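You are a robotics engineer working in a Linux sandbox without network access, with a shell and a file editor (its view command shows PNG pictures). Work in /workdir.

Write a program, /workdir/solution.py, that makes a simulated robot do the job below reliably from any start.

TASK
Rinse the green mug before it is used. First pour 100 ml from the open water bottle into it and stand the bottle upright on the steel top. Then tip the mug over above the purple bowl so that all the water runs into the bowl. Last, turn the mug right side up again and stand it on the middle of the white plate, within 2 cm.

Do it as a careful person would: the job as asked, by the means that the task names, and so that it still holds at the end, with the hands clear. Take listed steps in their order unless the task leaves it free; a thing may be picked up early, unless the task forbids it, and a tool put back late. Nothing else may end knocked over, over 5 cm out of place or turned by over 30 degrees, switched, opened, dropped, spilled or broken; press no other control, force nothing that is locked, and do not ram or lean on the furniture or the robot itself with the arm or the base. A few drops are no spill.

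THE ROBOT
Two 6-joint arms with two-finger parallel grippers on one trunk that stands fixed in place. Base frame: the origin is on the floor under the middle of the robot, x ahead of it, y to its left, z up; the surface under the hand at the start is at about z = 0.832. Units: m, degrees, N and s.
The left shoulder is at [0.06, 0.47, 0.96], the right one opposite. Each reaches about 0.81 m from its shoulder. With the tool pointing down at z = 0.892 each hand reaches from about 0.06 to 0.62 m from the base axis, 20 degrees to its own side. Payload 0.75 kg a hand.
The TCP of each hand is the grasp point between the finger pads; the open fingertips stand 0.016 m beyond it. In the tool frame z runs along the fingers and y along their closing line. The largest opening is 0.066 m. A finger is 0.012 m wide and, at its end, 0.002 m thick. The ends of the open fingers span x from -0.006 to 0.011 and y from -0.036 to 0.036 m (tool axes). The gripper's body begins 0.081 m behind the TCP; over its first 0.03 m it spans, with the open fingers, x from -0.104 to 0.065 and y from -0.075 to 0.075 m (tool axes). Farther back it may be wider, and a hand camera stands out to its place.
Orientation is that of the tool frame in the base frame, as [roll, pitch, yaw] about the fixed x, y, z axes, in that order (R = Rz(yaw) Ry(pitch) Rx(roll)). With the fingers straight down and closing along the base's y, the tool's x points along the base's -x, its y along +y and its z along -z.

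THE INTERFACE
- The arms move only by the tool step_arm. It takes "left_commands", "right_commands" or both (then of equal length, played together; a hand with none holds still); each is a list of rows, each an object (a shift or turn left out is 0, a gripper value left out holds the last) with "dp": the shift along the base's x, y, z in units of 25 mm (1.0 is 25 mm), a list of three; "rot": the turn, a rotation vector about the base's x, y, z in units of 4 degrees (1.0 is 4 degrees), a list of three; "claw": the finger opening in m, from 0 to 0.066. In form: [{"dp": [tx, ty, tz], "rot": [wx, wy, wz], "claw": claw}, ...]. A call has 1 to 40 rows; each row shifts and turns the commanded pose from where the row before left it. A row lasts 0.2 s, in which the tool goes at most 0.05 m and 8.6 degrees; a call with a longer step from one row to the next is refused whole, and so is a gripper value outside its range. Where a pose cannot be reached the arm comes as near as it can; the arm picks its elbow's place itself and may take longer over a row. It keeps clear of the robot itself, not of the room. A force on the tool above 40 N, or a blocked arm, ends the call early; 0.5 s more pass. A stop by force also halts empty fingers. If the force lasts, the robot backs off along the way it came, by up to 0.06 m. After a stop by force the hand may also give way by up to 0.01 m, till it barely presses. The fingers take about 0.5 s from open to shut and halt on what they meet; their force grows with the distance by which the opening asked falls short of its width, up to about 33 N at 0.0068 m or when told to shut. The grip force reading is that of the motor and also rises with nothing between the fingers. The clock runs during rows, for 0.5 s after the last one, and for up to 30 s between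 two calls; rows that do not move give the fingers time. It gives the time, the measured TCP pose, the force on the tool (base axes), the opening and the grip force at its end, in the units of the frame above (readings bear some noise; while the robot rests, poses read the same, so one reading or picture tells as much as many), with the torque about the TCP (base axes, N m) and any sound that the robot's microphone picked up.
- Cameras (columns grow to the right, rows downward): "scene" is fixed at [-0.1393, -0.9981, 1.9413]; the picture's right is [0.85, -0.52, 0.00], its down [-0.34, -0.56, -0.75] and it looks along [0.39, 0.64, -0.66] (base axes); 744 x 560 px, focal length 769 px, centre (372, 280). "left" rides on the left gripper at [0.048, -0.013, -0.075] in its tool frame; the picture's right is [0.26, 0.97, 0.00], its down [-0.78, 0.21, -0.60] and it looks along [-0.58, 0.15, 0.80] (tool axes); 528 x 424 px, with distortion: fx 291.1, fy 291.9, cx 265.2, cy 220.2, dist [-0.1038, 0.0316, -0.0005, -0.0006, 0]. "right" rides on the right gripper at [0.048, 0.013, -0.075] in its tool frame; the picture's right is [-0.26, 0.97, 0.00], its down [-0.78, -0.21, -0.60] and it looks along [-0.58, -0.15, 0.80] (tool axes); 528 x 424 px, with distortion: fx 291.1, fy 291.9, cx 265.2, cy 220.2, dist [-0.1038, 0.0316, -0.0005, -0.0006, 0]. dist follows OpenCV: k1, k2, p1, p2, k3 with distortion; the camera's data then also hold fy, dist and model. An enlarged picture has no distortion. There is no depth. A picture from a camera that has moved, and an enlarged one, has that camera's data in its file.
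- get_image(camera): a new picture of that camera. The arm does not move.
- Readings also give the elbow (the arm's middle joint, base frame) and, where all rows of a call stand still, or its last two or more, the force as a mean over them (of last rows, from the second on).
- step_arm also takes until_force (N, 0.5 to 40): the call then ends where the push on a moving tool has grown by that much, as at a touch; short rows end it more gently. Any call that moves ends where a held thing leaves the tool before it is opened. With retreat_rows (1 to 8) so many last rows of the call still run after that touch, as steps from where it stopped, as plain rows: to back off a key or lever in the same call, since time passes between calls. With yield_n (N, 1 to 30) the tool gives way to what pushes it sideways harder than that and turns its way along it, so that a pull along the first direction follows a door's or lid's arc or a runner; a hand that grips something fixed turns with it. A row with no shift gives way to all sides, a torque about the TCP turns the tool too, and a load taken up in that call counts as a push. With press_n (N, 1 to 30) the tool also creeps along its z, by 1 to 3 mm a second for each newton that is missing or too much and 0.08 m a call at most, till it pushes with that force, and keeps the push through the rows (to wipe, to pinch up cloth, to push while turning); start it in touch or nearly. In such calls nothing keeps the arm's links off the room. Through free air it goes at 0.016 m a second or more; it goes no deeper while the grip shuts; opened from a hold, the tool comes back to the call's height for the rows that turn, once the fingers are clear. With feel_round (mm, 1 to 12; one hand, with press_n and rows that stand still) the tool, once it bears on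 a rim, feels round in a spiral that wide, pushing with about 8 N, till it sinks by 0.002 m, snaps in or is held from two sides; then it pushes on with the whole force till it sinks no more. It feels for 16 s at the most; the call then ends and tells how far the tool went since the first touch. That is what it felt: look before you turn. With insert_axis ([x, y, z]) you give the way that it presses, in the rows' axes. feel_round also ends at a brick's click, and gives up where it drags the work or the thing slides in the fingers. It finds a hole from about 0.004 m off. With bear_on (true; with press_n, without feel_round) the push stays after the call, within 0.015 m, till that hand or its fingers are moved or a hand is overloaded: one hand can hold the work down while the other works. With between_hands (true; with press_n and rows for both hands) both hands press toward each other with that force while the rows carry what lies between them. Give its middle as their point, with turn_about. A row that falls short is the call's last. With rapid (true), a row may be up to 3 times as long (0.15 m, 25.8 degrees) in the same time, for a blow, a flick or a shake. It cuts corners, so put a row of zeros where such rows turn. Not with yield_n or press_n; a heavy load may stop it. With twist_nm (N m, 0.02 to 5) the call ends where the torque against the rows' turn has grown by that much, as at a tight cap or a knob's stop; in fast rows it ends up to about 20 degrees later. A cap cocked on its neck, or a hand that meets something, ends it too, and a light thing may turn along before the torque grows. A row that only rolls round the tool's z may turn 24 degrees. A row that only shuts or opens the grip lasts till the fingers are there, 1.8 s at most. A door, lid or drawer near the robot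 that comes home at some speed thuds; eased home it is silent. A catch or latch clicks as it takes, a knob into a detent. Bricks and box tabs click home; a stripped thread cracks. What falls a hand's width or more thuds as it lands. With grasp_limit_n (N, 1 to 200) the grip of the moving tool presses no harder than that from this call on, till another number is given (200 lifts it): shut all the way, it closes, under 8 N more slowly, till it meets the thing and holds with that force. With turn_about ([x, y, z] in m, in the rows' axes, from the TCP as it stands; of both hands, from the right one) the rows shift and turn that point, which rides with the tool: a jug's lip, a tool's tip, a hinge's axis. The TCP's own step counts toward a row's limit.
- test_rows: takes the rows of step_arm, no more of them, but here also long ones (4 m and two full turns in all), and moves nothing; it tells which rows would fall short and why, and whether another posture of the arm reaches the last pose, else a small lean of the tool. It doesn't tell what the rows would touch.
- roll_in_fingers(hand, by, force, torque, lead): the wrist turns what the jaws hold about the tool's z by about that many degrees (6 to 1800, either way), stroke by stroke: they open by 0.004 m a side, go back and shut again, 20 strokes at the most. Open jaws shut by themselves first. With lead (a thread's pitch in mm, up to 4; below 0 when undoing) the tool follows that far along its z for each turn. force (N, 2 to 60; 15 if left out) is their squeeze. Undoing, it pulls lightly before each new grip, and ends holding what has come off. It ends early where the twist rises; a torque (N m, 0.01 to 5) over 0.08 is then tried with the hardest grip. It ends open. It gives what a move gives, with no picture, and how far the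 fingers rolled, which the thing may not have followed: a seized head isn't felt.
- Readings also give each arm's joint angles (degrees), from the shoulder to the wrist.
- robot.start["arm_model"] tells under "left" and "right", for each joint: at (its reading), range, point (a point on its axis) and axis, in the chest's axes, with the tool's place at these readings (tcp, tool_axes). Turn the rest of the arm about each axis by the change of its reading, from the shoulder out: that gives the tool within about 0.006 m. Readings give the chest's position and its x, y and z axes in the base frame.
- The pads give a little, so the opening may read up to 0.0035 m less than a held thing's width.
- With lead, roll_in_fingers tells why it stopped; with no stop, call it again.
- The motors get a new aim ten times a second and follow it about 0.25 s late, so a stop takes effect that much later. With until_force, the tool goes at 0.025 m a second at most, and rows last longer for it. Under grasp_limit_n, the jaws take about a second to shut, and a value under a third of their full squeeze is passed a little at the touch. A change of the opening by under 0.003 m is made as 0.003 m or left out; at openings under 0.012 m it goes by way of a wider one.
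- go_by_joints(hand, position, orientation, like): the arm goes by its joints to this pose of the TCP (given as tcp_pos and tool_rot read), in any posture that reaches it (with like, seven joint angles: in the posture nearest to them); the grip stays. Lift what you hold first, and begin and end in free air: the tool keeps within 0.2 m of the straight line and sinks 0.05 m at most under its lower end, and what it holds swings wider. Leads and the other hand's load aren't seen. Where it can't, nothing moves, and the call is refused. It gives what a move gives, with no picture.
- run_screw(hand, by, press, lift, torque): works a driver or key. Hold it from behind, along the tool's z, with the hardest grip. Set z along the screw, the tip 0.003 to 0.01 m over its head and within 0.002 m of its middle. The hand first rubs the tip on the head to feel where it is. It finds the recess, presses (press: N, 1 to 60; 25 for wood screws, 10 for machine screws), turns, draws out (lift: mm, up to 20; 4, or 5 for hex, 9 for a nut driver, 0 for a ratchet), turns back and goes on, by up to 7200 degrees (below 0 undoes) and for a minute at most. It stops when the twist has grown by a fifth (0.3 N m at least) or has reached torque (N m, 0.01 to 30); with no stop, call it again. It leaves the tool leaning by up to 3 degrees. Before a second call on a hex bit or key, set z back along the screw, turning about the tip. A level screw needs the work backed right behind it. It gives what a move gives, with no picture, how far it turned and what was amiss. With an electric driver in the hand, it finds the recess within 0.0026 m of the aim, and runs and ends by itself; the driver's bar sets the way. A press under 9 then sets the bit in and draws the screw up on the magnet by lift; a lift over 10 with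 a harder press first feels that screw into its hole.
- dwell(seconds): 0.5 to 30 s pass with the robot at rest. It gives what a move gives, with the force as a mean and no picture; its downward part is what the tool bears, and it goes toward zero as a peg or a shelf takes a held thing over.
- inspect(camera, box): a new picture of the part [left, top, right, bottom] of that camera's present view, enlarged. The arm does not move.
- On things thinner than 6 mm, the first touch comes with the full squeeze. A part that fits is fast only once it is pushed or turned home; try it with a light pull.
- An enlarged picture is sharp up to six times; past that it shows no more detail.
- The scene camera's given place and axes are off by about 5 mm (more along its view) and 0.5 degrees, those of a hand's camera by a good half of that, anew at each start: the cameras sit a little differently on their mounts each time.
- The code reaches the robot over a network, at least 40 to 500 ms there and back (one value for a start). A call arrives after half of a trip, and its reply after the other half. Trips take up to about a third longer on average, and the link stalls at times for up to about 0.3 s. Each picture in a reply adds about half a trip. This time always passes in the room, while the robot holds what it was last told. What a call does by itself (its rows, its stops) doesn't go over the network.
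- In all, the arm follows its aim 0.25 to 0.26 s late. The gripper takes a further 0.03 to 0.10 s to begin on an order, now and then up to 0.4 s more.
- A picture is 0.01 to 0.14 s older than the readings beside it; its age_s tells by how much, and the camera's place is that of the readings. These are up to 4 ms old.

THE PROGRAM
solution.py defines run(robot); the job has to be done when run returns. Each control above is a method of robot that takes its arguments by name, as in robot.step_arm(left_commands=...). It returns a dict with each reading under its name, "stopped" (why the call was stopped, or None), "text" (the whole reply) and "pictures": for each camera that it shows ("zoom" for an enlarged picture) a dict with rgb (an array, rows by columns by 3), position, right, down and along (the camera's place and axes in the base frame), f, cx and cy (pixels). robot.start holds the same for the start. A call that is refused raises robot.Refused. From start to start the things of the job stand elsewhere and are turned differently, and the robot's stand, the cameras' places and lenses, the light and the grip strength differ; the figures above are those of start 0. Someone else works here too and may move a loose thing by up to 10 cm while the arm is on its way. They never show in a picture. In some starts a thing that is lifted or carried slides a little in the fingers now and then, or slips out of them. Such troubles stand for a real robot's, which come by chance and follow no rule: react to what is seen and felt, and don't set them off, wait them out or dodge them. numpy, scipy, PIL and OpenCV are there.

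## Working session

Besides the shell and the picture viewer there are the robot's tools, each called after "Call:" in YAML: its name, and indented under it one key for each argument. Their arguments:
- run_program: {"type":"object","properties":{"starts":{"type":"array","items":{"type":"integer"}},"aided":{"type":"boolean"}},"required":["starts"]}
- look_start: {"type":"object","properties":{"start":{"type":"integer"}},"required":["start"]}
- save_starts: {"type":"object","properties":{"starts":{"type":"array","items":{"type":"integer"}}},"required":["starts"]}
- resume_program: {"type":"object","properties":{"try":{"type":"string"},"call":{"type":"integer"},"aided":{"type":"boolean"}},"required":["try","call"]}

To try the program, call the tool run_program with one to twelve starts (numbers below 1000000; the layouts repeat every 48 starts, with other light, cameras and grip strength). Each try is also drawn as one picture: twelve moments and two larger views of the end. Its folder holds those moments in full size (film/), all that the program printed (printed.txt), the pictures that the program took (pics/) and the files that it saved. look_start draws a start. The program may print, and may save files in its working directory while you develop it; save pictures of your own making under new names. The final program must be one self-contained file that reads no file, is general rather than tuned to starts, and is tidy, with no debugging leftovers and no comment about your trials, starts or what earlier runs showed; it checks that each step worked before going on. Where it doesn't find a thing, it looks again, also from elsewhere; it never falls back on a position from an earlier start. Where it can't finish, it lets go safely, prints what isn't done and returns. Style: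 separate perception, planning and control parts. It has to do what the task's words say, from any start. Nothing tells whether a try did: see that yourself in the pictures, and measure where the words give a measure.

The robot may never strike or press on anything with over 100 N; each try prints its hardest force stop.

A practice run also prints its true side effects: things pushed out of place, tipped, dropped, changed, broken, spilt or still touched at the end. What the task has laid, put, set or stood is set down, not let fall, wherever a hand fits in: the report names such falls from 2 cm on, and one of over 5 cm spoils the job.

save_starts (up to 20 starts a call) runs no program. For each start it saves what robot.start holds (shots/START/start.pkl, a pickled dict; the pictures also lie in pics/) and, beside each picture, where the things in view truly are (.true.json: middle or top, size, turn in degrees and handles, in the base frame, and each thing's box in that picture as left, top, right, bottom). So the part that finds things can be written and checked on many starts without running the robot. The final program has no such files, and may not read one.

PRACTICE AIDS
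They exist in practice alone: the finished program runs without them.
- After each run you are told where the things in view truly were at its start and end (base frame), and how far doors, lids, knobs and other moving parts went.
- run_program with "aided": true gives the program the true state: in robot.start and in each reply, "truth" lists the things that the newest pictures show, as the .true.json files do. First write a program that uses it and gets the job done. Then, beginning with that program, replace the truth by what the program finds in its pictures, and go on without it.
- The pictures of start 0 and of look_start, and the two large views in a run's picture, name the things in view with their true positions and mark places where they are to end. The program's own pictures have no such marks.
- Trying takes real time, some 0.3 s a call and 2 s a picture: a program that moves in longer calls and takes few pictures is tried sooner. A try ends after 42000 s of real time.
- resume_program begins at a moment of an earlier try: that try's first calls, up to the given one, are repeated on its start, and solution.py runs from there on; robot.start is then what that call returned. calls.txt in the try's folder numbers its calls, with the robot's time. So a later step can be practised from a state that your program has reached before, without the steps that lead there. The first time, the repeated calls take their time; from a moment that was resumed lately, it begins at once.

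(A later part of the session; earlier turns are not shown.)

```bash
cd /workdir; cat /tmp/t3c.txt | cut -c1-130; ls runs | tail -14; grep -v "settled\|^  held\|    end\|handle" runs/057_start29/log.txt | cut -c1-150 | tail -130
```

```text
1 [0.284 0.155 0.832] 0.66 0.053 (62.0, 0.06) -18 {55.0: 0.6, 62.0: 0.3, 48.0: 0.9, 41.0: 1.1} 2s
4 [ 0.407 -0.006  0.841] 0.58 -0.14 (55.0, 0.06) 67 {55.0: 0.6, 48.0: 0.9, 41.0: 1.1} place 0.80/6 3s
5 [ 0.367 -0.013  0.841] 0.55 -0.14 (62.0, 0.06) -6 {55.0: 0.7, 48.0: 1.1, 41.0: 1.1} place 0.80/3 5s
11 [0.574 0.005 0.832] 0.7 0.05 (48.0, 0.06) -13 {55.0: 0.4, 48.0: 0.8, 41.0: 1.1} place 0.86/4 move 0.86/10 bot 0.81/6 pour 0.81/
12 [ 0.499 -0.06   0.832] 0.6 0.06 (48.0, 0.06) -11 {55.0: 0.5, 48.0: 0.9, 41.0: 0.5} 3s
13 [0.374 0.006 0.841] 0.57 -0.14 (62.0, 0.06) -6 {55.0: 0.9, 62.0: 0.4, 48.0: 1.1, 41.0: 1.1} place 0.80/3 4s
14 [0.287 0.152 0.832] 0.66 0.053 (62.0, 0.06) -20 {55.0: 0.6, 62.0: 0.3, 48.0: 0.8, 41.0: 1.0} 3s
15 [ 0.352 -0.023  0.841] 0.53 -0.14 (62.0, 0.06) -29 {55.0: 0.9, 48.0: 1.1, 41.0: 1.1} place 0.80/4 3s
18 [0.534 0.017 0.832] 0.68 0.042 (48.0, 0.06) -39 {55.0: 0.7, 48.0: 0.9, 41.0: 1.0} place 0.82/5 move 0.92/10 bot 0.90/3 3s
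23 [ 0.353 -0.02   0.841] 0.54 -0.14 (62.0, 0.06) -20 {55.0: 0.7, 48.0: 1.1, 41.0: 1.1} place 0.80/4 4s
24 [0.319 0.144 0.832] 0.67 0.044 (62.0, 0.06) -24 {55.0: 0.6, 62.0: 0.3, 48.0: 0.8, 41.0: 1.0} place 0.86/9 5s
25 [ 0.37  -0.014  0.841] 0.55 -0.14 (62.0, 0.06) -21 {55.0: 0.6, 48.0: 1.1, 41.0: 1.1} place 0.80/3 4s
26 [0.407 0.012 0.841] 0.59 -0.14 (62.0, 0.06) -27 {55.0: 0.7, 62.0: 0.5, 48.0: 1.1, 41.0: 1.1} place 0.80/4 4s
27 [ 0.387 -0.025  0.841] 0.55 -0.14 (55.0, 0.06) -25 {55.0: 0.3, 48.0: 0.8, 41.0: 1.1} place 0.80/5 4s
28 [ 0.505 -0.044  0.832] 0.62 0.049 (48.0, 0.06) -28 {55.0: 0.7, 48.0: 1.0, 41.0: 1.1} 5s
32 [0.428 0.044 0.841] 0.63 -0.14 (62.0, 0.06) 82 {55.0: 0.8, 62.0: 0.5, 48.0: 1.1, 41.0: 1.1} place 0.80/5 6s
33 [0.319 0.143 0.832] 0.67 0.044 (62.0, 0.06) -40 {55.0: 0.8, 62.0: 0.5, 48.0: 1.1, 41.0: 1.1} place 0.86/7 6s
35 [0.319 0.184 0.832] 0.7 0.08 (62.0, 0.06) 65 {55.0: 0.7, 62.0: 0.5, 48.0: 1.1, 41.0: 1.1} place 0.87/9 bot 0.87/6 pour 0.87/5 1
38 [0.378 0.047 0.841] 0.61 -0.14 (62.0, 0.06) -18 {55.0: 0.8, 62.0: 0.5, 48.0: 1.1, 41.0: 1.1} place 0.80/3 4s
41 [0.385 0.018 0.841] 0.59 -0.14 (62.0, 0.06) -31 {55.0: 0.7, 62.0: 0.5, 48.0: 1.0, 41.0: 1.1} place 0.80/4 4s
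43 [0.309 0.17  0.832] 0.69 0.046 (62.0, 0.06) -10 {55.0: 0.9, 62.0: 0.6, 48.0: 1.1, 41.0: 1.1} place 0.90/7 8s
44 [0.402 0.024 0.841] 0.6 -0.14 (62.0, 0.06) 78 {55.0: 0.8, 62.0: 0.5, 48.0: 1.1, 41.0: 1.1} place 0.80/3 3s
45 [0.298 0.185 0.832] 0.7 0.047 (62.0, 0.06) 60 {55.0: 0.8, 62.0: 0.5, 48.0: 1.1, 41.0: 1.1} place 0.92/6 4s
46 [0.402 0.045 0.841] 0.62 -0.14 (62.0, 0.06) -16 {55.0: 0.8, 62.0: 0.5, 48.0: 1.1, 41.0: 1.1} place 0.80/2 5s
055_start15
056_start16
057_start15
057_start19
057_start20
057_start21
057_start22
057_start23
057_start24
057_start25
057_start26
057_start27
057_start28
057_start29
  stage 1 off [ 0.0591 -1.1129  1.5953] 0.4
  aside [ 0.4544 -0.3179  0.8343] [ 0.4521 -0.3213  0.8324] 0.77
  stage 2 off [-1.5422 -0.0079  1.0423] 0.5
  gripped 0.0584
Trouble while trying to pour 100 ml into the mug: the right arm was stopped: stopped in row 9 (right hand): the held thing left the tool; the commande
  sight scene bottle 0 0.29 0.76 fit [ 0.5813 -0.2977  0.8288] 0.0 0.21 18.5
    plan look around 2.01
  sight right bottle 1 0.32 0.18 fit [ 0.4271 -0.294   0.8164] 0.1 0.16 13.6
  sight right bottle 2 0.29 0.12 fit [ 0.226  -0.2024  0.8093] 0.2 0.1 13.2
  sight right bottle 0 0.32 0.01 fit [ 0.287 -0.124  0.832] 0.0 0.0 20.0
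  sight scene bottle 0 0.3 0.72 fit [ 0.5808 -0.2978  0.8289] 0.0 0.2 18.6
    plan look around 4.28
  sight right bottle 1 0.25 0.02 fit [ 0.3218 -0.1045  0.8465] 0.0 0.01 14.8
  sight right bottle 0 0.29 0.02 fit [ 0.2994 -0.1473  0.8492] 0.0 0.0 15.8
  sight scene bottle 0 0.29 0.67 fit [ 0.5808 -0.2978  0.8292] 0.0 0.17 18.6
    plan look around 2.04
  sight right bottle 0 0.76 0.86 fit [ 0.4369 -0.3037  0.8288] 1.2 0.86 1.9
  sight scene mug 0 0.66 0.33 fit [0.3121 0.1845 0.839 ] 0.1 0.14 9.4
  sight scene mug 3 0.25 0.11 fit [0.744  0.1492 0.8307] 0.1 0.09 11.1
  sight scene mug 1 0.37 0.09 fit [0.3743 0.212  0.8298] 0.0 0.06 14.9
    plan look around 2.03
  sight left mug 0 0.69 0.19 fit [0.3496 0.1866 0.8437] 10.1 0.1 9.0
  sight left mug 4 0.44 0.14 fit [0.287  0.1768 0.8212] 2.3 0.06 3.5
  sight left mug 1 0.57 0.07 fit [0.3268 0.1869 0.8578] 1.4 0.02 15.9
  sight scene mug 0 0.65 0.32 fit [0.3088 0.1881 0.8337] 0.0 0.14 7.3
  sight scene mug 3 0.25 0.1 fit [0.744  0.1489 0.8312] 0.0 0.08 10.9
  sight scene mug 2 0.28 0.04 fit [ 0.5211 -0.2765  0.8422] 0.1 0.1 8.1
    plan look around 3.36
  sight left mug 1 0.46 0.25 fit [0.3249 0.1183 0.8175] 0.3 0.1 8.1
  sight left mug 0 0.48 0.11 fit [0.4192 0.1542 0.8175] 4.0 0.09 19.4
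  sight left mug 6 0.35 0.09 fit [ 0.4687 -0.3216  0.8062] 7.4 0.2 6.2
  sight scene mug 0 0.63 0.32 fit [0.3125 0.1843 0.8395] 0.1 0.14 9.9
  sight scene mug 1 0.33 0.08 fit [0.3729 0.2123 0.8301] 0.0 0.07 14.9
  sight scene mug 2 0.28 0.02 fit [ 0.5215 -0.277   0.8429] 0.1 0.1 8.8
    plan look around 3.38
  sight left mug 0 0.64 0.35 fit [0.3527 0.1884 0.8658] 1.0 0.3 1.3
  sight left mug 1 0.63 0.21 fit [0.3117 0.1607 0.8099] 16.5 0.12 2.0
  sight left mug 2 0.45 -0.02 fit [0.379  0.1259 0.8158] 1.6 0.09 7.7
  sight scene mug 0 0.66 0.33 fit [0.3133 0.183  0.841 ] 0.1 0.15 9.0
  sight scene mug 3 0.25 0.1 fit [0.7439 0.1504 0.829 ] 0.1 0.09 11.5
  sight scene mug 2 0.27 0.09 fit [ 0.52   -0.2759  0.8388] 0.1 0.09 8.4
    plan look around 2.41
  sight right mug 0 0.67 0.29 fit [0.3041 0.1214 0.8659] 12.8 0.22 2.1
  sight right mug 1 0.66 0.17 fit [0.298  0.188  0.8215] 7.6 0.11 8.3
  sight right mug 3 0.38 0.14 fit [0.2779 0.1573 0.8294] 19.4 0.19 4.3
  sight scene mug 0 0.65 0.32 fit [0.3138 0.1825 0.8419] 0.1 0.14 9.7
  sight scene mug 3 0.25 0.11 fit [0.7452 0.1514 0.8294] 0.1 0.09 12.4
  sight scene mug 1 0.36 0.1 fit [0.375  0.2121 0.8294] 0.1 0.06 14.9
Trouble while trying to look around: the mug was not found
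  sight scene bottle 0 0.29 0.72 fit [ 0.5806 -0.2924  0.8225] 0.0 0.41 18.2
    plan look around 2.01
  sight right bottle 1 0.3 0.24 fit [ 0.4259 -0.2926  0.8151] 0.1 0.13 15.0
  sight right bottle 2 0.26 0.06 fit [ 0.2255 -0.2223  0.83  ] 0.0 0.03 15.5
  sight right bottle 0 0.34 0.0 fit [ 0.284 -0.124  0.832] 0.0 0.0 20.0
  sight scene bottle 0 0.3 0.72 fit [ 0.581  -0.2976  0.829 ] 0.0 0.19 18.6
    plan look around 4.28
  sight right bottle 1 0.27 0.52 fit [ 0.4494 -0.3061  0.838 ] 0.4 0.62 5.9
  sight scene mug 0 0.67 0.33 fit [0.315  0.1813 0.8436] 0.2 0.14 9.3
  sight scene mug 3 0.26 0.12 fit [0.7441 0.1476 0.8331] 0.0 0.09 11.2
  sight scene mug 1 0.37 0.09 fit [0.374  0.2122 0.8297] 0.0 0.06 14.9
    plan look around 2.03
  sight left mug 0 0.7 0.17 fit [0.3505 0.1781 0.835 ] 7.4 0.08 8.9
  sight left mug 4 0.44 0.13 fit [0.2886 0.1728 0.8112] 3.9 0.05 6.1
  sight left mug 1 0.58 0.06 fit [0.322  0.1992 0.875 ] 2.7 0.03 9.1
  sight scene mug 0 0.65 0.32 fit [0.3137 0.1828 0.8415] 0.2 0.14 8.5
  sight scene mug 3 0.25 0.1 fit [0.7441 0.1482 0.8323] 0.0 0.08 11.2
  sight scene mug 2 0.27 0.06 fit [ 0.5215 -0.2775  0.8426] 0.1 0.11 13.5
    plan look around 3.36
  sight left mug 1 0.45 0.24 fit [0.3247 0.1175 0.8082] 0.3 0.12 13.1
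  sight left mug 5 0.39 0.15 fit [0.3562 0.1803 0.8218] 0.1 0.11 9.7
  sight left mug 0 0.48 0.11 fit [0.4176 0.1547 0.8172] 3.8 0.1 19.4
  sight scene mug 0 0.64 0.32 fit [0.3234 0.1655 0.8574] 0.4 0.08 8.9
  sight scene mug 3 0.26 0.1 fit [0.7443 0.1491 0.8311] 0.1 0.09 13.2
  sight scene mug 2 0.28 0.08 fit [ 0.5208 -0.2764  0.841 ] 0.1 0.11 9.9
    plan look around 3.38
  sight left mug 0 0.65 0.37 fit [0.3524 0.1876 0.8664] 0.5 0.31 1.3
  sight left mug 1 0.63 0.17 fit [0.3115 0.1616 0.8096] 16.9 0.13 1.9
  sight left mug 2 0.43 0.01 fit [0.3793 0.1239 0.811 ] 1.1 0.07 9.9
  sight scene mug 0 0.66 0.33 fit [0.3148 0.1814 0.8435] 0.1 0.13 9.7
  sight scene mug 1 0.37 0.1 fit [0.3735 0.2121 0.8298] 0.1 0.07 14.9
  sight scene mug 3 0.25 0.09 fit [0.744  0.1509 0.8283] 0.1 0.08 11.5
    plan look around 2.41
  sight right mug 0 0.67 0.27 fit [0.3019 0.1319 0.8583] 10.8 0.2 2.4
  sight right mug 1 0.66 0.15 fit [0.2743 0.2092 0.7939] 4.8 0.12 6.8
  sight right mug 2 0.48 0.13 fit [0.3187 0.0783 0.8683] 6.5 0.23 2.2
  sight scene mug 0 0.67 0.32 fit [0.3103 0.1865 0.8363] 0.1 0.16 7.9
  sight scene mug 1 0.38 0.09 fit [0.3767 0.2118 0.8287] 0.0 0.06 14.9
  sight scene mug 2 0.27 0.03 fit [ 0.5131 -0.2721  0.8197] 0.1 0.11 12.8
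Trouble while trying to look around: the mug was not found
  sight scene bottle 0 0.29 0.74 fit [ 0.5807 -0.2976  0.829 ] 0.0 0.17 18.6
    plan look around 2.01
  sight right bottle 2 0.29 0.12 fit [ 0.4264 -0.2932  0.8157] 0.0 0.17 14.8
  sight right bottle 3 0.27 0.11 fit [ 0.2262 -0.2023  0.8096] 0.2 0.09 13.3
  sight right bottle 0 0.31 0.01 fit [ 0.29  -0.103  0.814] 0.0 0.0 20.0
  sight scene bottle 0 0.29 0.67 fit [ 0.5806 -0.2978  0.8289] 0.0 0.2 18.6
    plan look around 4.29
  sight right bottle 0 0.3 0.62 fit [ 0.4488 -0.3066  0.8395] 0.3 0.62 5.8
  sight scene mug 0 0.66 0.32 fit [0.3097 0.1869 0.8352] 0.0 0.16 8.0
  sight scene mug 3 0.25 0.09 fit [0.744  0.1501 0.8293] 0.1 0.09 11.0
  sight scene mug 1 0.39 0.09 fit [0.3737 0.2123 0.8296] 0.1 0.06 14.9
    plan look around 2.03
  sight left mug 0 0.71 0.13 fit [0.3431 0.1691 0.821 ] 3.4 0.06 5.4
  sight left mug 4 0.45 0.12 fit [0.2896 0.1734 0.8131] 3.1 0.04 5.6
  sight left mug 1 0.56 0.03 fit [0.3085 0.207  0.8798] 4.7 0.07 6.9
  sight scene mug 0 0.64 0.32 fit [0.3143 0.1822 0.8423] 0.2 0.14 8.8
  sight scene mug 3 0.25 0.1 fit [0.7438 0.1517 0.827 ] 0.1 0.08 11.3
  sight scene mug 2 0.27 0.03 fit [ 0.5196 -0.2762  0.8374] 0.0 0.1 10.3
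    plan look around 3.36
  sight left mug 1 0.47 0.25 fit [0.3244 0.1152 0.8006] 0.6 0.11 6.6
  sight left mug 5 0.39 0.2 fit [0.3681 0.1776 0.8592] 0.4 0.26 6.2
  sight left mug 6 0.37 0.1 fit [ 0.4615 -0.3128  0.8143] 6.8 0.25 5.4
  sight scene mug 0 0.64 0.32 fit [0.3062 0.1911 0.8292] 0.1 0.14 7.8
  sight scene mug 3 0.25 0.09 fit [0.7453 0.1485 0.8337] 0.0 0.1 11.2
  sight scene mug 1 0.33 0.08 fit [0.3741 0.2115 0.8312] 0.1 0.07 14.9
    plan look around 3.38
  sight left mug 0 0.65 0.35 fit [0.3521 0.186  0.8663] 0.7 0.31 1.3
  sight left mug 1 0.62 0.24 fit [0.3143 0.163  0.8187] 14.0 0.1 2.4
  sight left mug 2 0.46 -0.02 fit [0.3768 0.1211 0.8044] 2.0 0.08 11.3
  sight scene mug 0 0.66 0.32 fit [0.316  0.18   0.8453] 0.2 0.14 8.9
  sight scene mug 3 0.25 0.1 fit [0.7438 0.1507 0.8284] 0.1 0.09 11.4
  sight scene mug 1 0.37 0.09 fit [0.3745 0.2123 0.8294] 0.1 0.06 14.9
    plan look around 2.41
  sight right mug 0 0.68 0.29 fit [0.3052 0.1169 0.8635] 10.9 0.18 3.5
  sight right mug 1 0.67 0.15 fit [0.281  0.1969 0.8076] 4.6 0.11 7.6
  sight right mug 2 0.48 0.14 fit [0.3165 0.0814 0.8706] 7.8 0.26 2.0
  sight scene mug 0 0.65 0.32 fit [0.3148 0.1815 0.8432] 0.2 0.14 9.1
  sight scene mug 3 0.25 0.1 fit [0.7451 0.1521 0.8282] 0.1 0.09 11.2
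  sight scene mug 1 0.37 0.1 fit [0.3742 0.2121 0.8298] 0.0 0.06 14.9
Trouble while trying to look around: the mug was not found
Not done: pour 100 ml into the mug; stand the bottle on the top; empty the mug into the bowl; stand the mug on the plate
```

View /workdir/runs/057_start29/film.png

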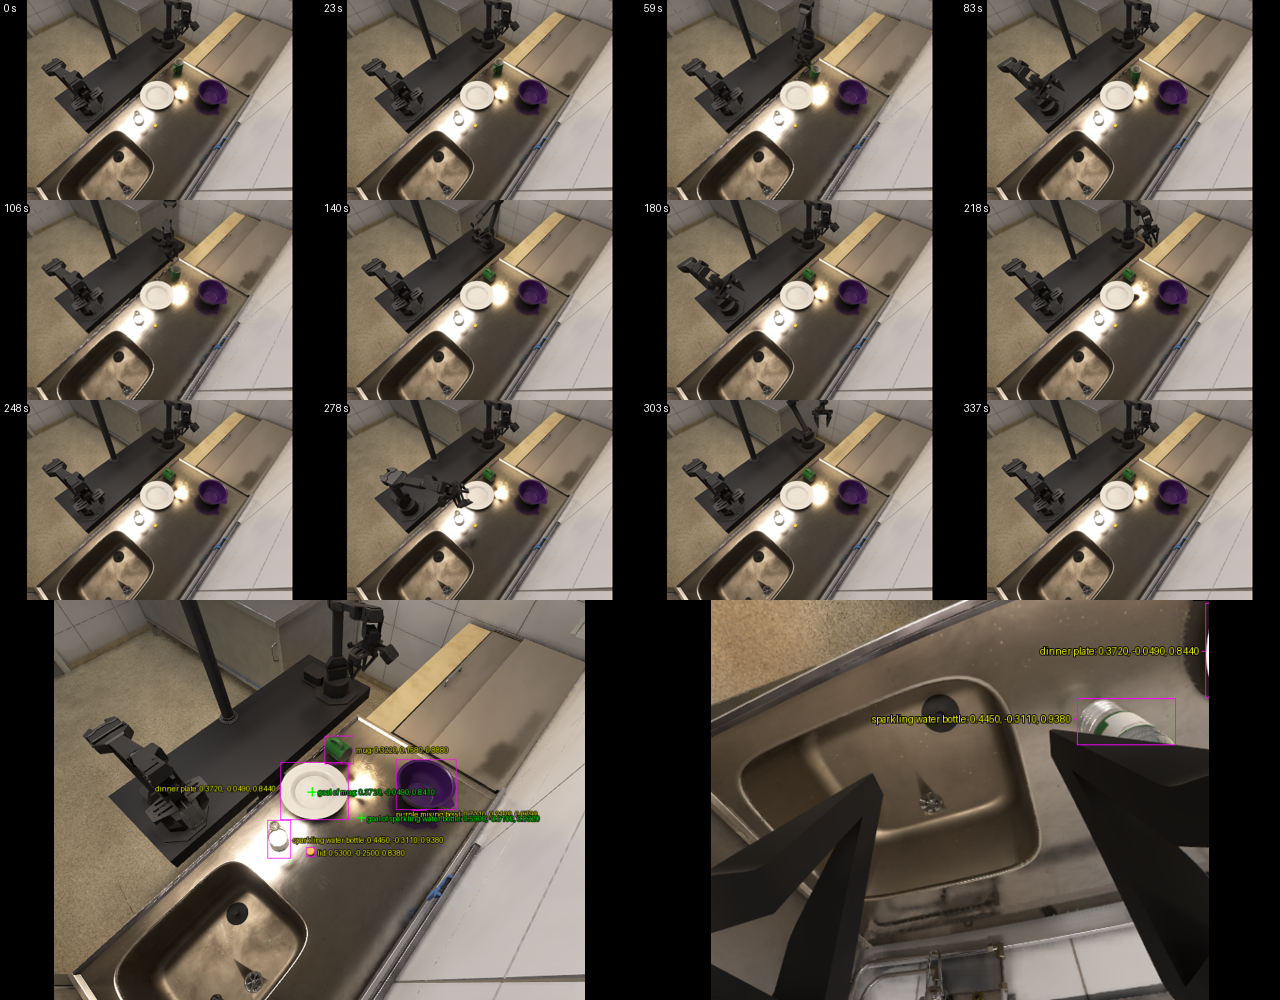

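```bash
cd /workdir; for d in runs/057_*; do echo $d $(ls $d | wc -l) $(stat -c %y $d | cut -c12-19) $(wc -l < $d/calls.txt 2>/dev/null); done; ls -la runs/057_start19; head -100 runs/057_start29/log.txt | cut -c1-220
```

```text
runs/057_start15 37 22:22:11
runs/057_start19 87 22:30:51
runs/057_start20 34 22:11:43
runs/057_start21 57 22:31:01
runs/057_start22 39 22:20:45
runs/057_start23 39 22:08:13
runs/057_start24 47 22:28:05
runs/057_start25 51 22:31:12
runs/057_start26 43 22:30:11
runs/057_start27 45 22:07:06
runs/057_start28 70 22:20:47
runs/057_start29 167 21:20:58 362
total 6960
drwxr-xr-x   4 agent agent   4096 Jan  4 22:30 .
drwxr-xr-x 105 agent agent   4096 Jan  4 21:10 ..
drwxr-xr-x   2 agent agent  20480 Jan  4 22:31 .link
-rw-r--r--   1 agent agent 102470 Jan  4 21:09 d001_bottle.jpg
-rw-r--r--   1 agent agent  97431 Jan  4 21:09 d002_mug.jpg
-rw-r--r--   1 agent agent 121314 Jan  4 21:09 d003_plate.jpg
-rw-r--r--   1 agent agent  98512 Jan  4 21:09 d004_bowl.jpg
-rw-r--r--   1 agent agent  50805 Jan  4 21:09 d005_mug.jpg
-rw-r--r--   1 agent agent  54842 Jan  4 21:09 d006_handle.jpg
-rw-r--r--   1 agent agent  55182 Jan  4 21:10 d007_mug.jpg
-rw-r--r--   1 agent agent  59198 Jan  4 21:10 d008_handle.jpg
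-rw-r--r--   1 agent agent  58410 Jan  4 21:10 d009_mug.jpg
-rw-r--r--   1 agent agent  59975 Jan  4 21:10 d010_handle.jpg
-rw-r--r--   1 agent agent  55635 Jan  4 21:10 d011_handle.jpg
-rw-r--r--   1 agent agent  54038 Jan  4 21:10 d012_handle.jpg
-rw-r--r--   1 agent agent  52301 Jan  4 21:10 d013_held.jpg
-rw-r--r--   1 agent agent  58360 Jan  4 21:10 d014_held.jpg
-rw-r--r--   1 agent agent 120537 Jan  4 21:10 d015_plate.jpg
-rw-r--r--   1 agent agent  98299 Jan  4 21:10 d016_bowl.jpg
-rw-r--r--   1 agent agent  54994 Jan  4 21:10 d017_held.jpg
-rw-r--r--   1 agent agent  97151 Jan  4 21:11 d018_mug.jpg
-rw-r--r--   1 agent agent 121037 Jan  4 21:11 d019_plate.jpg
-rw-r--r--   1 agent agent  98540 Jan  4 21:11 d020_bowl.jpg
-rw-r--r--   1 agent agent  51563 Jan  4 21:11 d021_mug.jpg
-rw-r--r--   1 agent agent  65707 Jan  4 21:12 d022_bottle.jpg
-rw-r--r--   1 agent agent  68482 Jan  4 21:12 d023_bottle.jpg
-rw-r--r--   1 agent agent 115422 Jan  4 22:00 d024_plate.jpg
-rw-r--r--   1 agent agent  90534 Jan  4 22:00 d025_bowl.jpg
-rw-r--r--   1 agent agent  98334 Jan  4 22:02 d026_mug.jpg
-rw-r--r--   1 agent agent  98967 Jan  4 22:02 d027_bowl.jpg
-rw-r--r--   1 agent agent  56453 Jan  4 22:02 d028_mug.jpg
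-rw-r--r--   1 agent agent  56122 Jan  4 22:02 d029_handle.jpg
-rw-r--r--   1 agent agent  54537 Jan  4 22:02 d030_mug.jpg
-rw-r--r--   1 agent agent  57376 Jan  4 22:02 d031_handle.jpg
-rw-r--r--   1 agent agent  54811 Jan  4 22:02 d032_handle.jpg
-rw-r--r--   1 agent agent  54141 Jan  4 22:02 d033_handle.jpg
-rw-r--r--   1 agent agent  55980 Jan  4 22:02 d034_handle.jpg
-rw-r--r--   1 agent agent  56390 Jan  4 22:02 d035_handle.jpg
-rw-r--r--   1 agent agent  55521 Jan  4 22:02 d036_held.jpg
-rw-r--r--   1 agent agent  55702 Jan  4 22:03 d037_held.jpg
-rw-r--r--   1 agent agent  99017 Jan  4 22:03 d038_bowl.jpg
-rw-r--r--   1 agent agent 104116 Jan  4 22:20 d039_bottle.jpg
-rw-r--r--   1 agent agent 111748 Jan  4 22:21 d040_mug.jpg
-rw-r--r--   1 agent agent 109711 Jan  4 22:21 d041_mug.jpg
-rw-r--r--   1 agent agent 109606 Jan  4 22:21 d042_mug.jpg
-rw-r--r--   1 agent agent  50851 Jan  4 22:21 d043_mug.jpg
-rw-r--r--   1 agent agent  52790 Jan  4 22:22 d044_mug.jpg
-rw-r--r--   1 agent agent  53616 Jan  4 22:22 d045_mug.jpg
-rw-r--r--   1 agent agent 111953 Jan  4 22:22 d046_mug.jpg
-rw-r--r--   1 agent agent 109389 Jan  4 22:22 d047_mug.jpg
-rw-r--r--   1 agent agent 109629 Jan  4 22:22 d048_mug.jpg
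-rw-r--r--   1 agent agent  52061 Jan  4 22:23 d049_mug.jpg
-rw-r--r--   1 agent agent  53742 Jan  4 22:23 d050_mug.jpg
-rw-r--r--   1 agent agent  41591 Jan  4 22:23 d051_mug.jpg
-rw-r--r--   1 agent agent 110819 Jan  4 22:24 d052_mug.jpg
-rw-r--r--   1 agent agent 109393 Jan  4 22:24 d053_mug.jpg
-rw-r--r--   1 agent agent 108721 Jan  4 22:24 d054_mug.jpg
-rw-r--r--   1 agent agent  64810 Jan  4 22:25 d055_mug.jpg
-rw-r--r--   1 agent agent  48527 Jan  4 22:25 d056_mug.jpg
-rw-r--r--   1 agent agent 110871 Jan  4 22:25 d057_mug.jpg
-rw-r--r--   1 agent agent 109746 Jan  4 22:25 d058_mug.jpg
-rw-r--r--   1 agent agent 108602 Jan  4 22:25 d059_mug.jpg
-rw-r--r--   1 agent agent  60908 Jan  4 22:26 d060_mug.jpg
-rw-r--r--   1 agent agent  51803 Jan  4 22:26 d061_mug.jpg
-rw-r--r--   1 agent agent  53674 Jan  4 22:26 d062_mug.jpg
-rw-r--r--   1 agent agent  96213 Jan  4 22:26 d063_mug.jpg
-rw-r--r--   1 agent agent 109419 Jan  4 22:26 d064_mug.jpg
-rw-r--r--   1 agent agent  97106 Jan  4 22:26 d065_mug.jpg
-rw-r--r--   1 agent agent 103821 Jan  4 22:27 d066_bottle.jpg
-rw-r--r--   1 agent agent 110275 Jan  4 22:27 d067_mug.jpg
-rw-r--r--   1 agent agent 109543 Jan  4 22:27 d068_mug.jpg
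-rw-r--r--   1 agent agent 108520 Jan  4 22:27 d069_mug.jpg
-rw-r--r--   1 agent agent  49167 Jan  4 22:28 d070_mug.jpg
-rw-r--r--   1 agent agent 111157 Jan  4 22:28 d071_mug.jpg
-rw-r--r--   1 agent agent 109570 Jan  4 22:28 d072_mug.jpg
-rw-r--r--   1 agent agent 109124 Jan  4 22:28 d073_mug.jpg
-rw-r--r--   1 agent agent  52186 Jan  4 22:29 d074_mug.jpg
-rw-r--r--   1 agent agent  52621 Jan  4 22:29 d075_mug.jpg
-rw-r--r--   1 agent agent  40261 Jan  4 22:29 d076_mug.jpg
-rw-r--r--   1 agent agent 110397 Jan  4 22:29 d077_mug.jpg
-rw-r--r--   1 agent agent 109251 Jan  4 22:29 d078_mug.jpg
-rw-r--r--   1 agent agent 108729 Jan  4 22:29 d079_mug.jpg
-rw-r--r--   1 agent agent  47452 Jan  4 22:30 d080_mug.jpg
-rw-r--r--   1 agent agent 110610 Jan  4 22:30 d081_mug.jpg
-rw-r--r--   1 agent agent 109383 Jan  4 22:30 d082_mug.jpg
-rw-r--r--   1 agent agent 108464 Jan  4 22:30 d083_mug.jpg
-rw-r--r--   1 agent agent  12340 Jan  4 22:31 log.txt
drwxr-xr-x   2 agent agent  12288 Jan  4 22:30 pics
-rw-r--r--   1 agent agent    434 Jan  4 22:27 printed.txt
-rw-r--r--   1 agent agent  98577 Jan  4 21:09 solution.py
mount [-0.3331 -0.6104 -5.4027] 0.9147322371199325
mount [ 1.655  -1.6592 -0.5467] 0.8777668927166913
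  sight scene bottle 0 0.3 0.72 fit [ 0.5814 -0.2977  0.8287] 0.0 0.19 18.6
    plan look around 2.01
  sight right bottle 0 0.35 0.35 fit [ 0.427  -0.296   0.8143] 0.2 0.18 14.4
  sight right bottle 1 0.26 0.21 fit [ 0.2263 -0.1993  0.8133] 0.0 0.07 14.8
  sight scene bottle 0 0.29 0.76 fit [ 0.5811 -0.295   0.8264] 0.0 0.37 18.4
    plan look around 4.52
  sight right bottle 0 0.3 0.29 fit [ 0.4863 -0.2717  0.8095] 0.3 0.31 18.6
  sight right bottle 1 0.27 -0.09 fit [ 0.3007 -0.1422  0.848 ] 0.0 0.01 15.5
  sight right bottle 2 0.26 -0.2 fit [ 0.359 -0.046  0.832] 0.0 0.0 20.0
  sight scene bottle 0 0.3 0.72 fit [ 0.5814 -0.2978  0.8291] 0.0 0.21 18.6
    plan look around 2.04
  sight right bottle 0 0.75 0.86 fit [ 0.4365 -0.3065  0.829 ] 1.3 0.85 1.9
  sight scene mug 0 0.77 0.81 fit [0.3436 0.2766 0.852 ] 0.7 0.88 2.0
  sight scene plate 0 0.95 1.0 fit [ 0.3814 -0.0485  0.8443] 0.4 1.0 0.9
  sight scene bowl 0 0.95 0.86 fit [0.7075 0.2069 0.8495] 0.5 0.89 0.9
    plan look at the mug 4.14
  sight left mug 0 0.91 1.0 fit [0.3621 0.2929 0.8532] 7.2 0.98 0.3
    handle score 0.85
  handle [0.3624 0.2931 0.8529] -94.0 [ 4.6 -5.8 -0.2] 0.75 [0.1 0.1 0.4 0.5 0.2 0.3]
    end 0 [ 0.6  0.7 -0.   0.8 -1.7  1. ]
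    plan place the mug for filling 0.96
    plan move the mug 1.57
@@ relocate [0.319  0.1766 0.832 ] 62.0 0.06
  sight left mug 0 0.96 1.0 fit [0.3529 0.2941 0.8446] 6.6 1.0 0.4
    handle score 0.96
  handle [0.3536 0.2951 0.8446] -95.0 [ 6.8 -2.9 -0.1] 0.94 [0.1 0.1 0.3 0.8 0.3 0.2]
    end 0 [ 0.2  0.9  0.2  1.  -0.1  1. ]
  stage 0 off [ 11.9732 -21.5496  10.5387] 7.3
    settled left [-0.4  0.1  0.5] 0.3 0 lead [ 0.1  0.1 -1.  -0.4 -0.1  0.1]
  sight left mug 0 0.86 0.95 fit [0.3564 0.2895 0.8446] 7.7 1.0 0.4
    handle score 0.96
  handle [0.3569 0.2901 0.8443] -95.3 [ 5.7 -5.8 -0.3] 0.95 [0.1 0.2 0.2 0.7 0.3 0.2]
    end 1 [-0.2  1.  -0.9  0.9  0.   0.9]
  stage 1 off [-3.8162 -2.3932 -0.424 ] 3.2
    settled left [ 0.1 -1.7 -1.3] 0.2 0 lead [ 0.1 -0.2  0.1 -0.6  0.1  0.1]
  handle [0.3555 0.2846 0.8449] -96.8 [ 5.4 -5.2 -0.2] 0.81 [0.2 0.2 1.1 1.1 0.5 0.4]
    end 2 [-1.5  1.   0.1  1.  -0.1  0.7]
  stage 2 off [-2.3323 -3.0655  2.4147] 1.5
    settled left [0.2 0.4 1.5] 0.3 0 lead [-0.2 -0.1  0.2 -0.4 -0.3 -0.1]
  handle [0.3519 0.283  0.8437] -97.4 [ 5.2 -4.8 -0.2] 0.79 [0.2 0.3 1.  1.2 0.7 0.5]
    end 3 [-0.6  0.8  0.1  0.8 -0.1  0.5]
  stage 3 off [-3.9215 -1.7858 -2.5825] 1.0
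    settled left [-0.3 -0.6 -0.6] 0.1 0 lead [ 0.  -0.2  0.3 -0.1 -0.3 -0.5]
  handle [0.3514 0.2816 0.8435] -97.0 [ 4.9 -4.5 -0.2] 0.83 [0.2 0.4 1.3 1.2 0.6 0.6]
    end 3 [-0.9  0.8 -0.1  0.8  0.   0.5]
  stage 3 off [ 0.4625 -0.509   0.9203] 0.5
  gripped 0.0084
  held [0.81, 0.78, 0.45, 0.77, 0.26, 0.8, 0.8, 0.38, 0.74, 0.39] 0.8 [ 0.5 -1.2 -0.8] [-5.   0.   0.1]
@@ took 62.0 [38.8 -0.7 49.1] 0.0084
  held [0.78, 0.77, 0.73, 0.76, 0.34, 0.73, 0.73, 0.77, 0.71, 0.43] 0.78 [-0.2  0.8  0.1] [-0.4  0.3  0.1]
  sight scene plate 0 0.89 0.9 fit [ 0.3816 -0.0486  0.8446] 0.5 0.93 1.0
  sight scene bowl 0 0.95 0.86 fit [0.7075 0.2068 0.8496] 0.5 0.89 0.9
  held [0.31, 0.39, 0.37, 0.48, 0.3, 0.36, 0.5, 0.36, 0.48, 0.32] 0.5 [ -1.2 -29.    4.4] [-3.2 -2.7 -5.4]
    touch left 40 36/7.1 30/5.4 26/8.6 25/8.1 21/9.8 15/7.2 10/7.8 6/7.3 4/9.1 2/12.9 end [-0.8 -1.2  1.8]
@@ stood None 171
    plan watch the mug 2.68
  sight scene mug 0 0.71 0.92 fit [0.3775 0.1943 0.8568] 0.2 0.89 2.0
  sight scene plate 0 0.85 0.84 fit [ 0.3811 -0.0483  0.8438] 0.4 0.85 1.3
  sight scene bowl 0 0.95 0.86 fit [0.7075 0.2068 0.8496] 0.5 0.89 0.9
    plan take the bottle 0.3
Trouble while trying to pour 100 ml into the mug: found no way to take the bottle
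  sight scene bottle 0 0.3 0.72 fit [ 0.5807 -0.2975  0.8291] 0.0 0.17 18.6
    plan look around 2.01
  sight right bottle 0 0.36 0.37 fit [ 0.4272 -0.2973  0.815 ] 0.3 0.19 13.1
  sight right bottle 1 0.27 0.16 fit [ 0.2275 -0.2161  0.8349] 0.1 0.02 15.0
  sight scene bottle 0 0.3 0.7 fit [ 0.5813 -0.2977  0.8287] 0.0 0.24 18.6
    plan look around 4.28
  sight right bottle 0 0.28 0.02 fit [ 0.2996 -0.1438  0.8473] 0.0 0.0 15.7
  sight scene bottle 0 0.29 0.72 fit [ 0.5813 -0.2981  0.8291] 0.0 0.18 18.6
    plan look around 2.04
  sight right bottle 0 0.76 0.86 fit [ 0.4369 -0.3064  0.8289] 1.4 0.86 1.9
  sight scene mug 0 0.72 0.92 fit [0.3773 0.1944 0.8566] 0.1 0.89 1.9
  sight scene plate 0 0.94 0.97 fit [ 0.3814 -0.0485  0.8444] 0.5 1.0 0.9
  sight scene bowl 0 0.95 0.86 fit [0.7075 0.2068 0.8496] 0.5 0.89 0.9
    plan look at the mug 4.8
  sight left mug 0 0.87 0.88 fit [0.394  0.2106 0.8506] 8.7 0.92 0.4
    handle score 0.7
  handle [0.3952 0.2102 0.8502] -178.7 [ 3.9 -8.3  0.3] 0.89 [0.1 0.1 0.3 0.2 0.2 0.2]
    end 0 [-0.3  0.8 -0.8  1.  -0.   1. ]
    plan place the mug for filling 0.96
    plan move the mug 1.57
@@ relocate [0.319  0.1766 0.832 ] 62.0 0.06
  sight left mug 0 0.92 1.0 fit [0.3852 0.2052 0.8484] 8.6 1.0 0.4
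    handle score 0.73
  handle [0.3871 0.2048 0.8481] 179.4 [ 4.6 -8.3  0.3] 0.91 [0.1 0.1 0.3 0.6 0.3 0.3]
    end 0 [ 1.3  0.8 -0.5  0.9 -0.2  1. ]
  stage 0 off [ -3.939  -22.4155   6.5972] 9.7
    settled left [-0.2 -0.3 -0.1] 0.4 0 lead [ 0.3  0.2  0.1 -0.4 -0.2  0.3]
  sight left mug 0 0.92 1.0 fit [0.3809 0.1944 0.8492] 8.1 1.0 0.3
    handle score 0.79
  handle [0.3811 0.1941 0.849 ] 177.3 [ 3.3 -7.4  0.2] 0.91 [0.1 0.1 0.2 0.7 0.  0.2]
    end 1 [ 0.6  0.8  0.1  0.9 -0.3  1. ]
  stage 1 off [-3.6397 -5.6061  2.1881] 2.6
    settled left [ 1.1  0.4 -1. ] 0.4 0 lead [ 0.3 -0.2  0.2  0.  -0.2  0.1]
  handle [0.3731 0.1845 0.8489] 178.0 [ 3.4 -7.3  0.2] 0.91 [0.2 0.2 0.9 1.  0.4 0.4]
    end 2 [-0.2  0.9 -1.   1.  -0.   1. ]
  stage 2 off [ -8.9885 -10.8798   0.954 ] 0.9
    settled left [ 0.8  0.2 -0.6] 0.3 1 lead [ 0.1 -0.1 -1.2 -0.2  0.8 -0.2]bash: runs/057_start15/calls.txt: No such file or directory
bash: runs/057_start19/calls.txt: No such file or directory
bash: runs/057_start20/calls.txt: No such file or directory
bash: runs/057_start21/calls.txt: No such file or directory
bash: runs/057_start22/calls.txt: No such file or directory
bash: runs/057_start23/calls.txt: No such file or directory
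bash: runs/057_start24/calls.txt: No such file or directory
bash: runs/057_start25/calls.txt: No such file or directory
bash: runs/057_start26/calls.txt: No such file or directory
bash: runs/057_start27/calls.txt: No such file or directory
bash: runs/057_start28/calls.txt: No such file or directory
```

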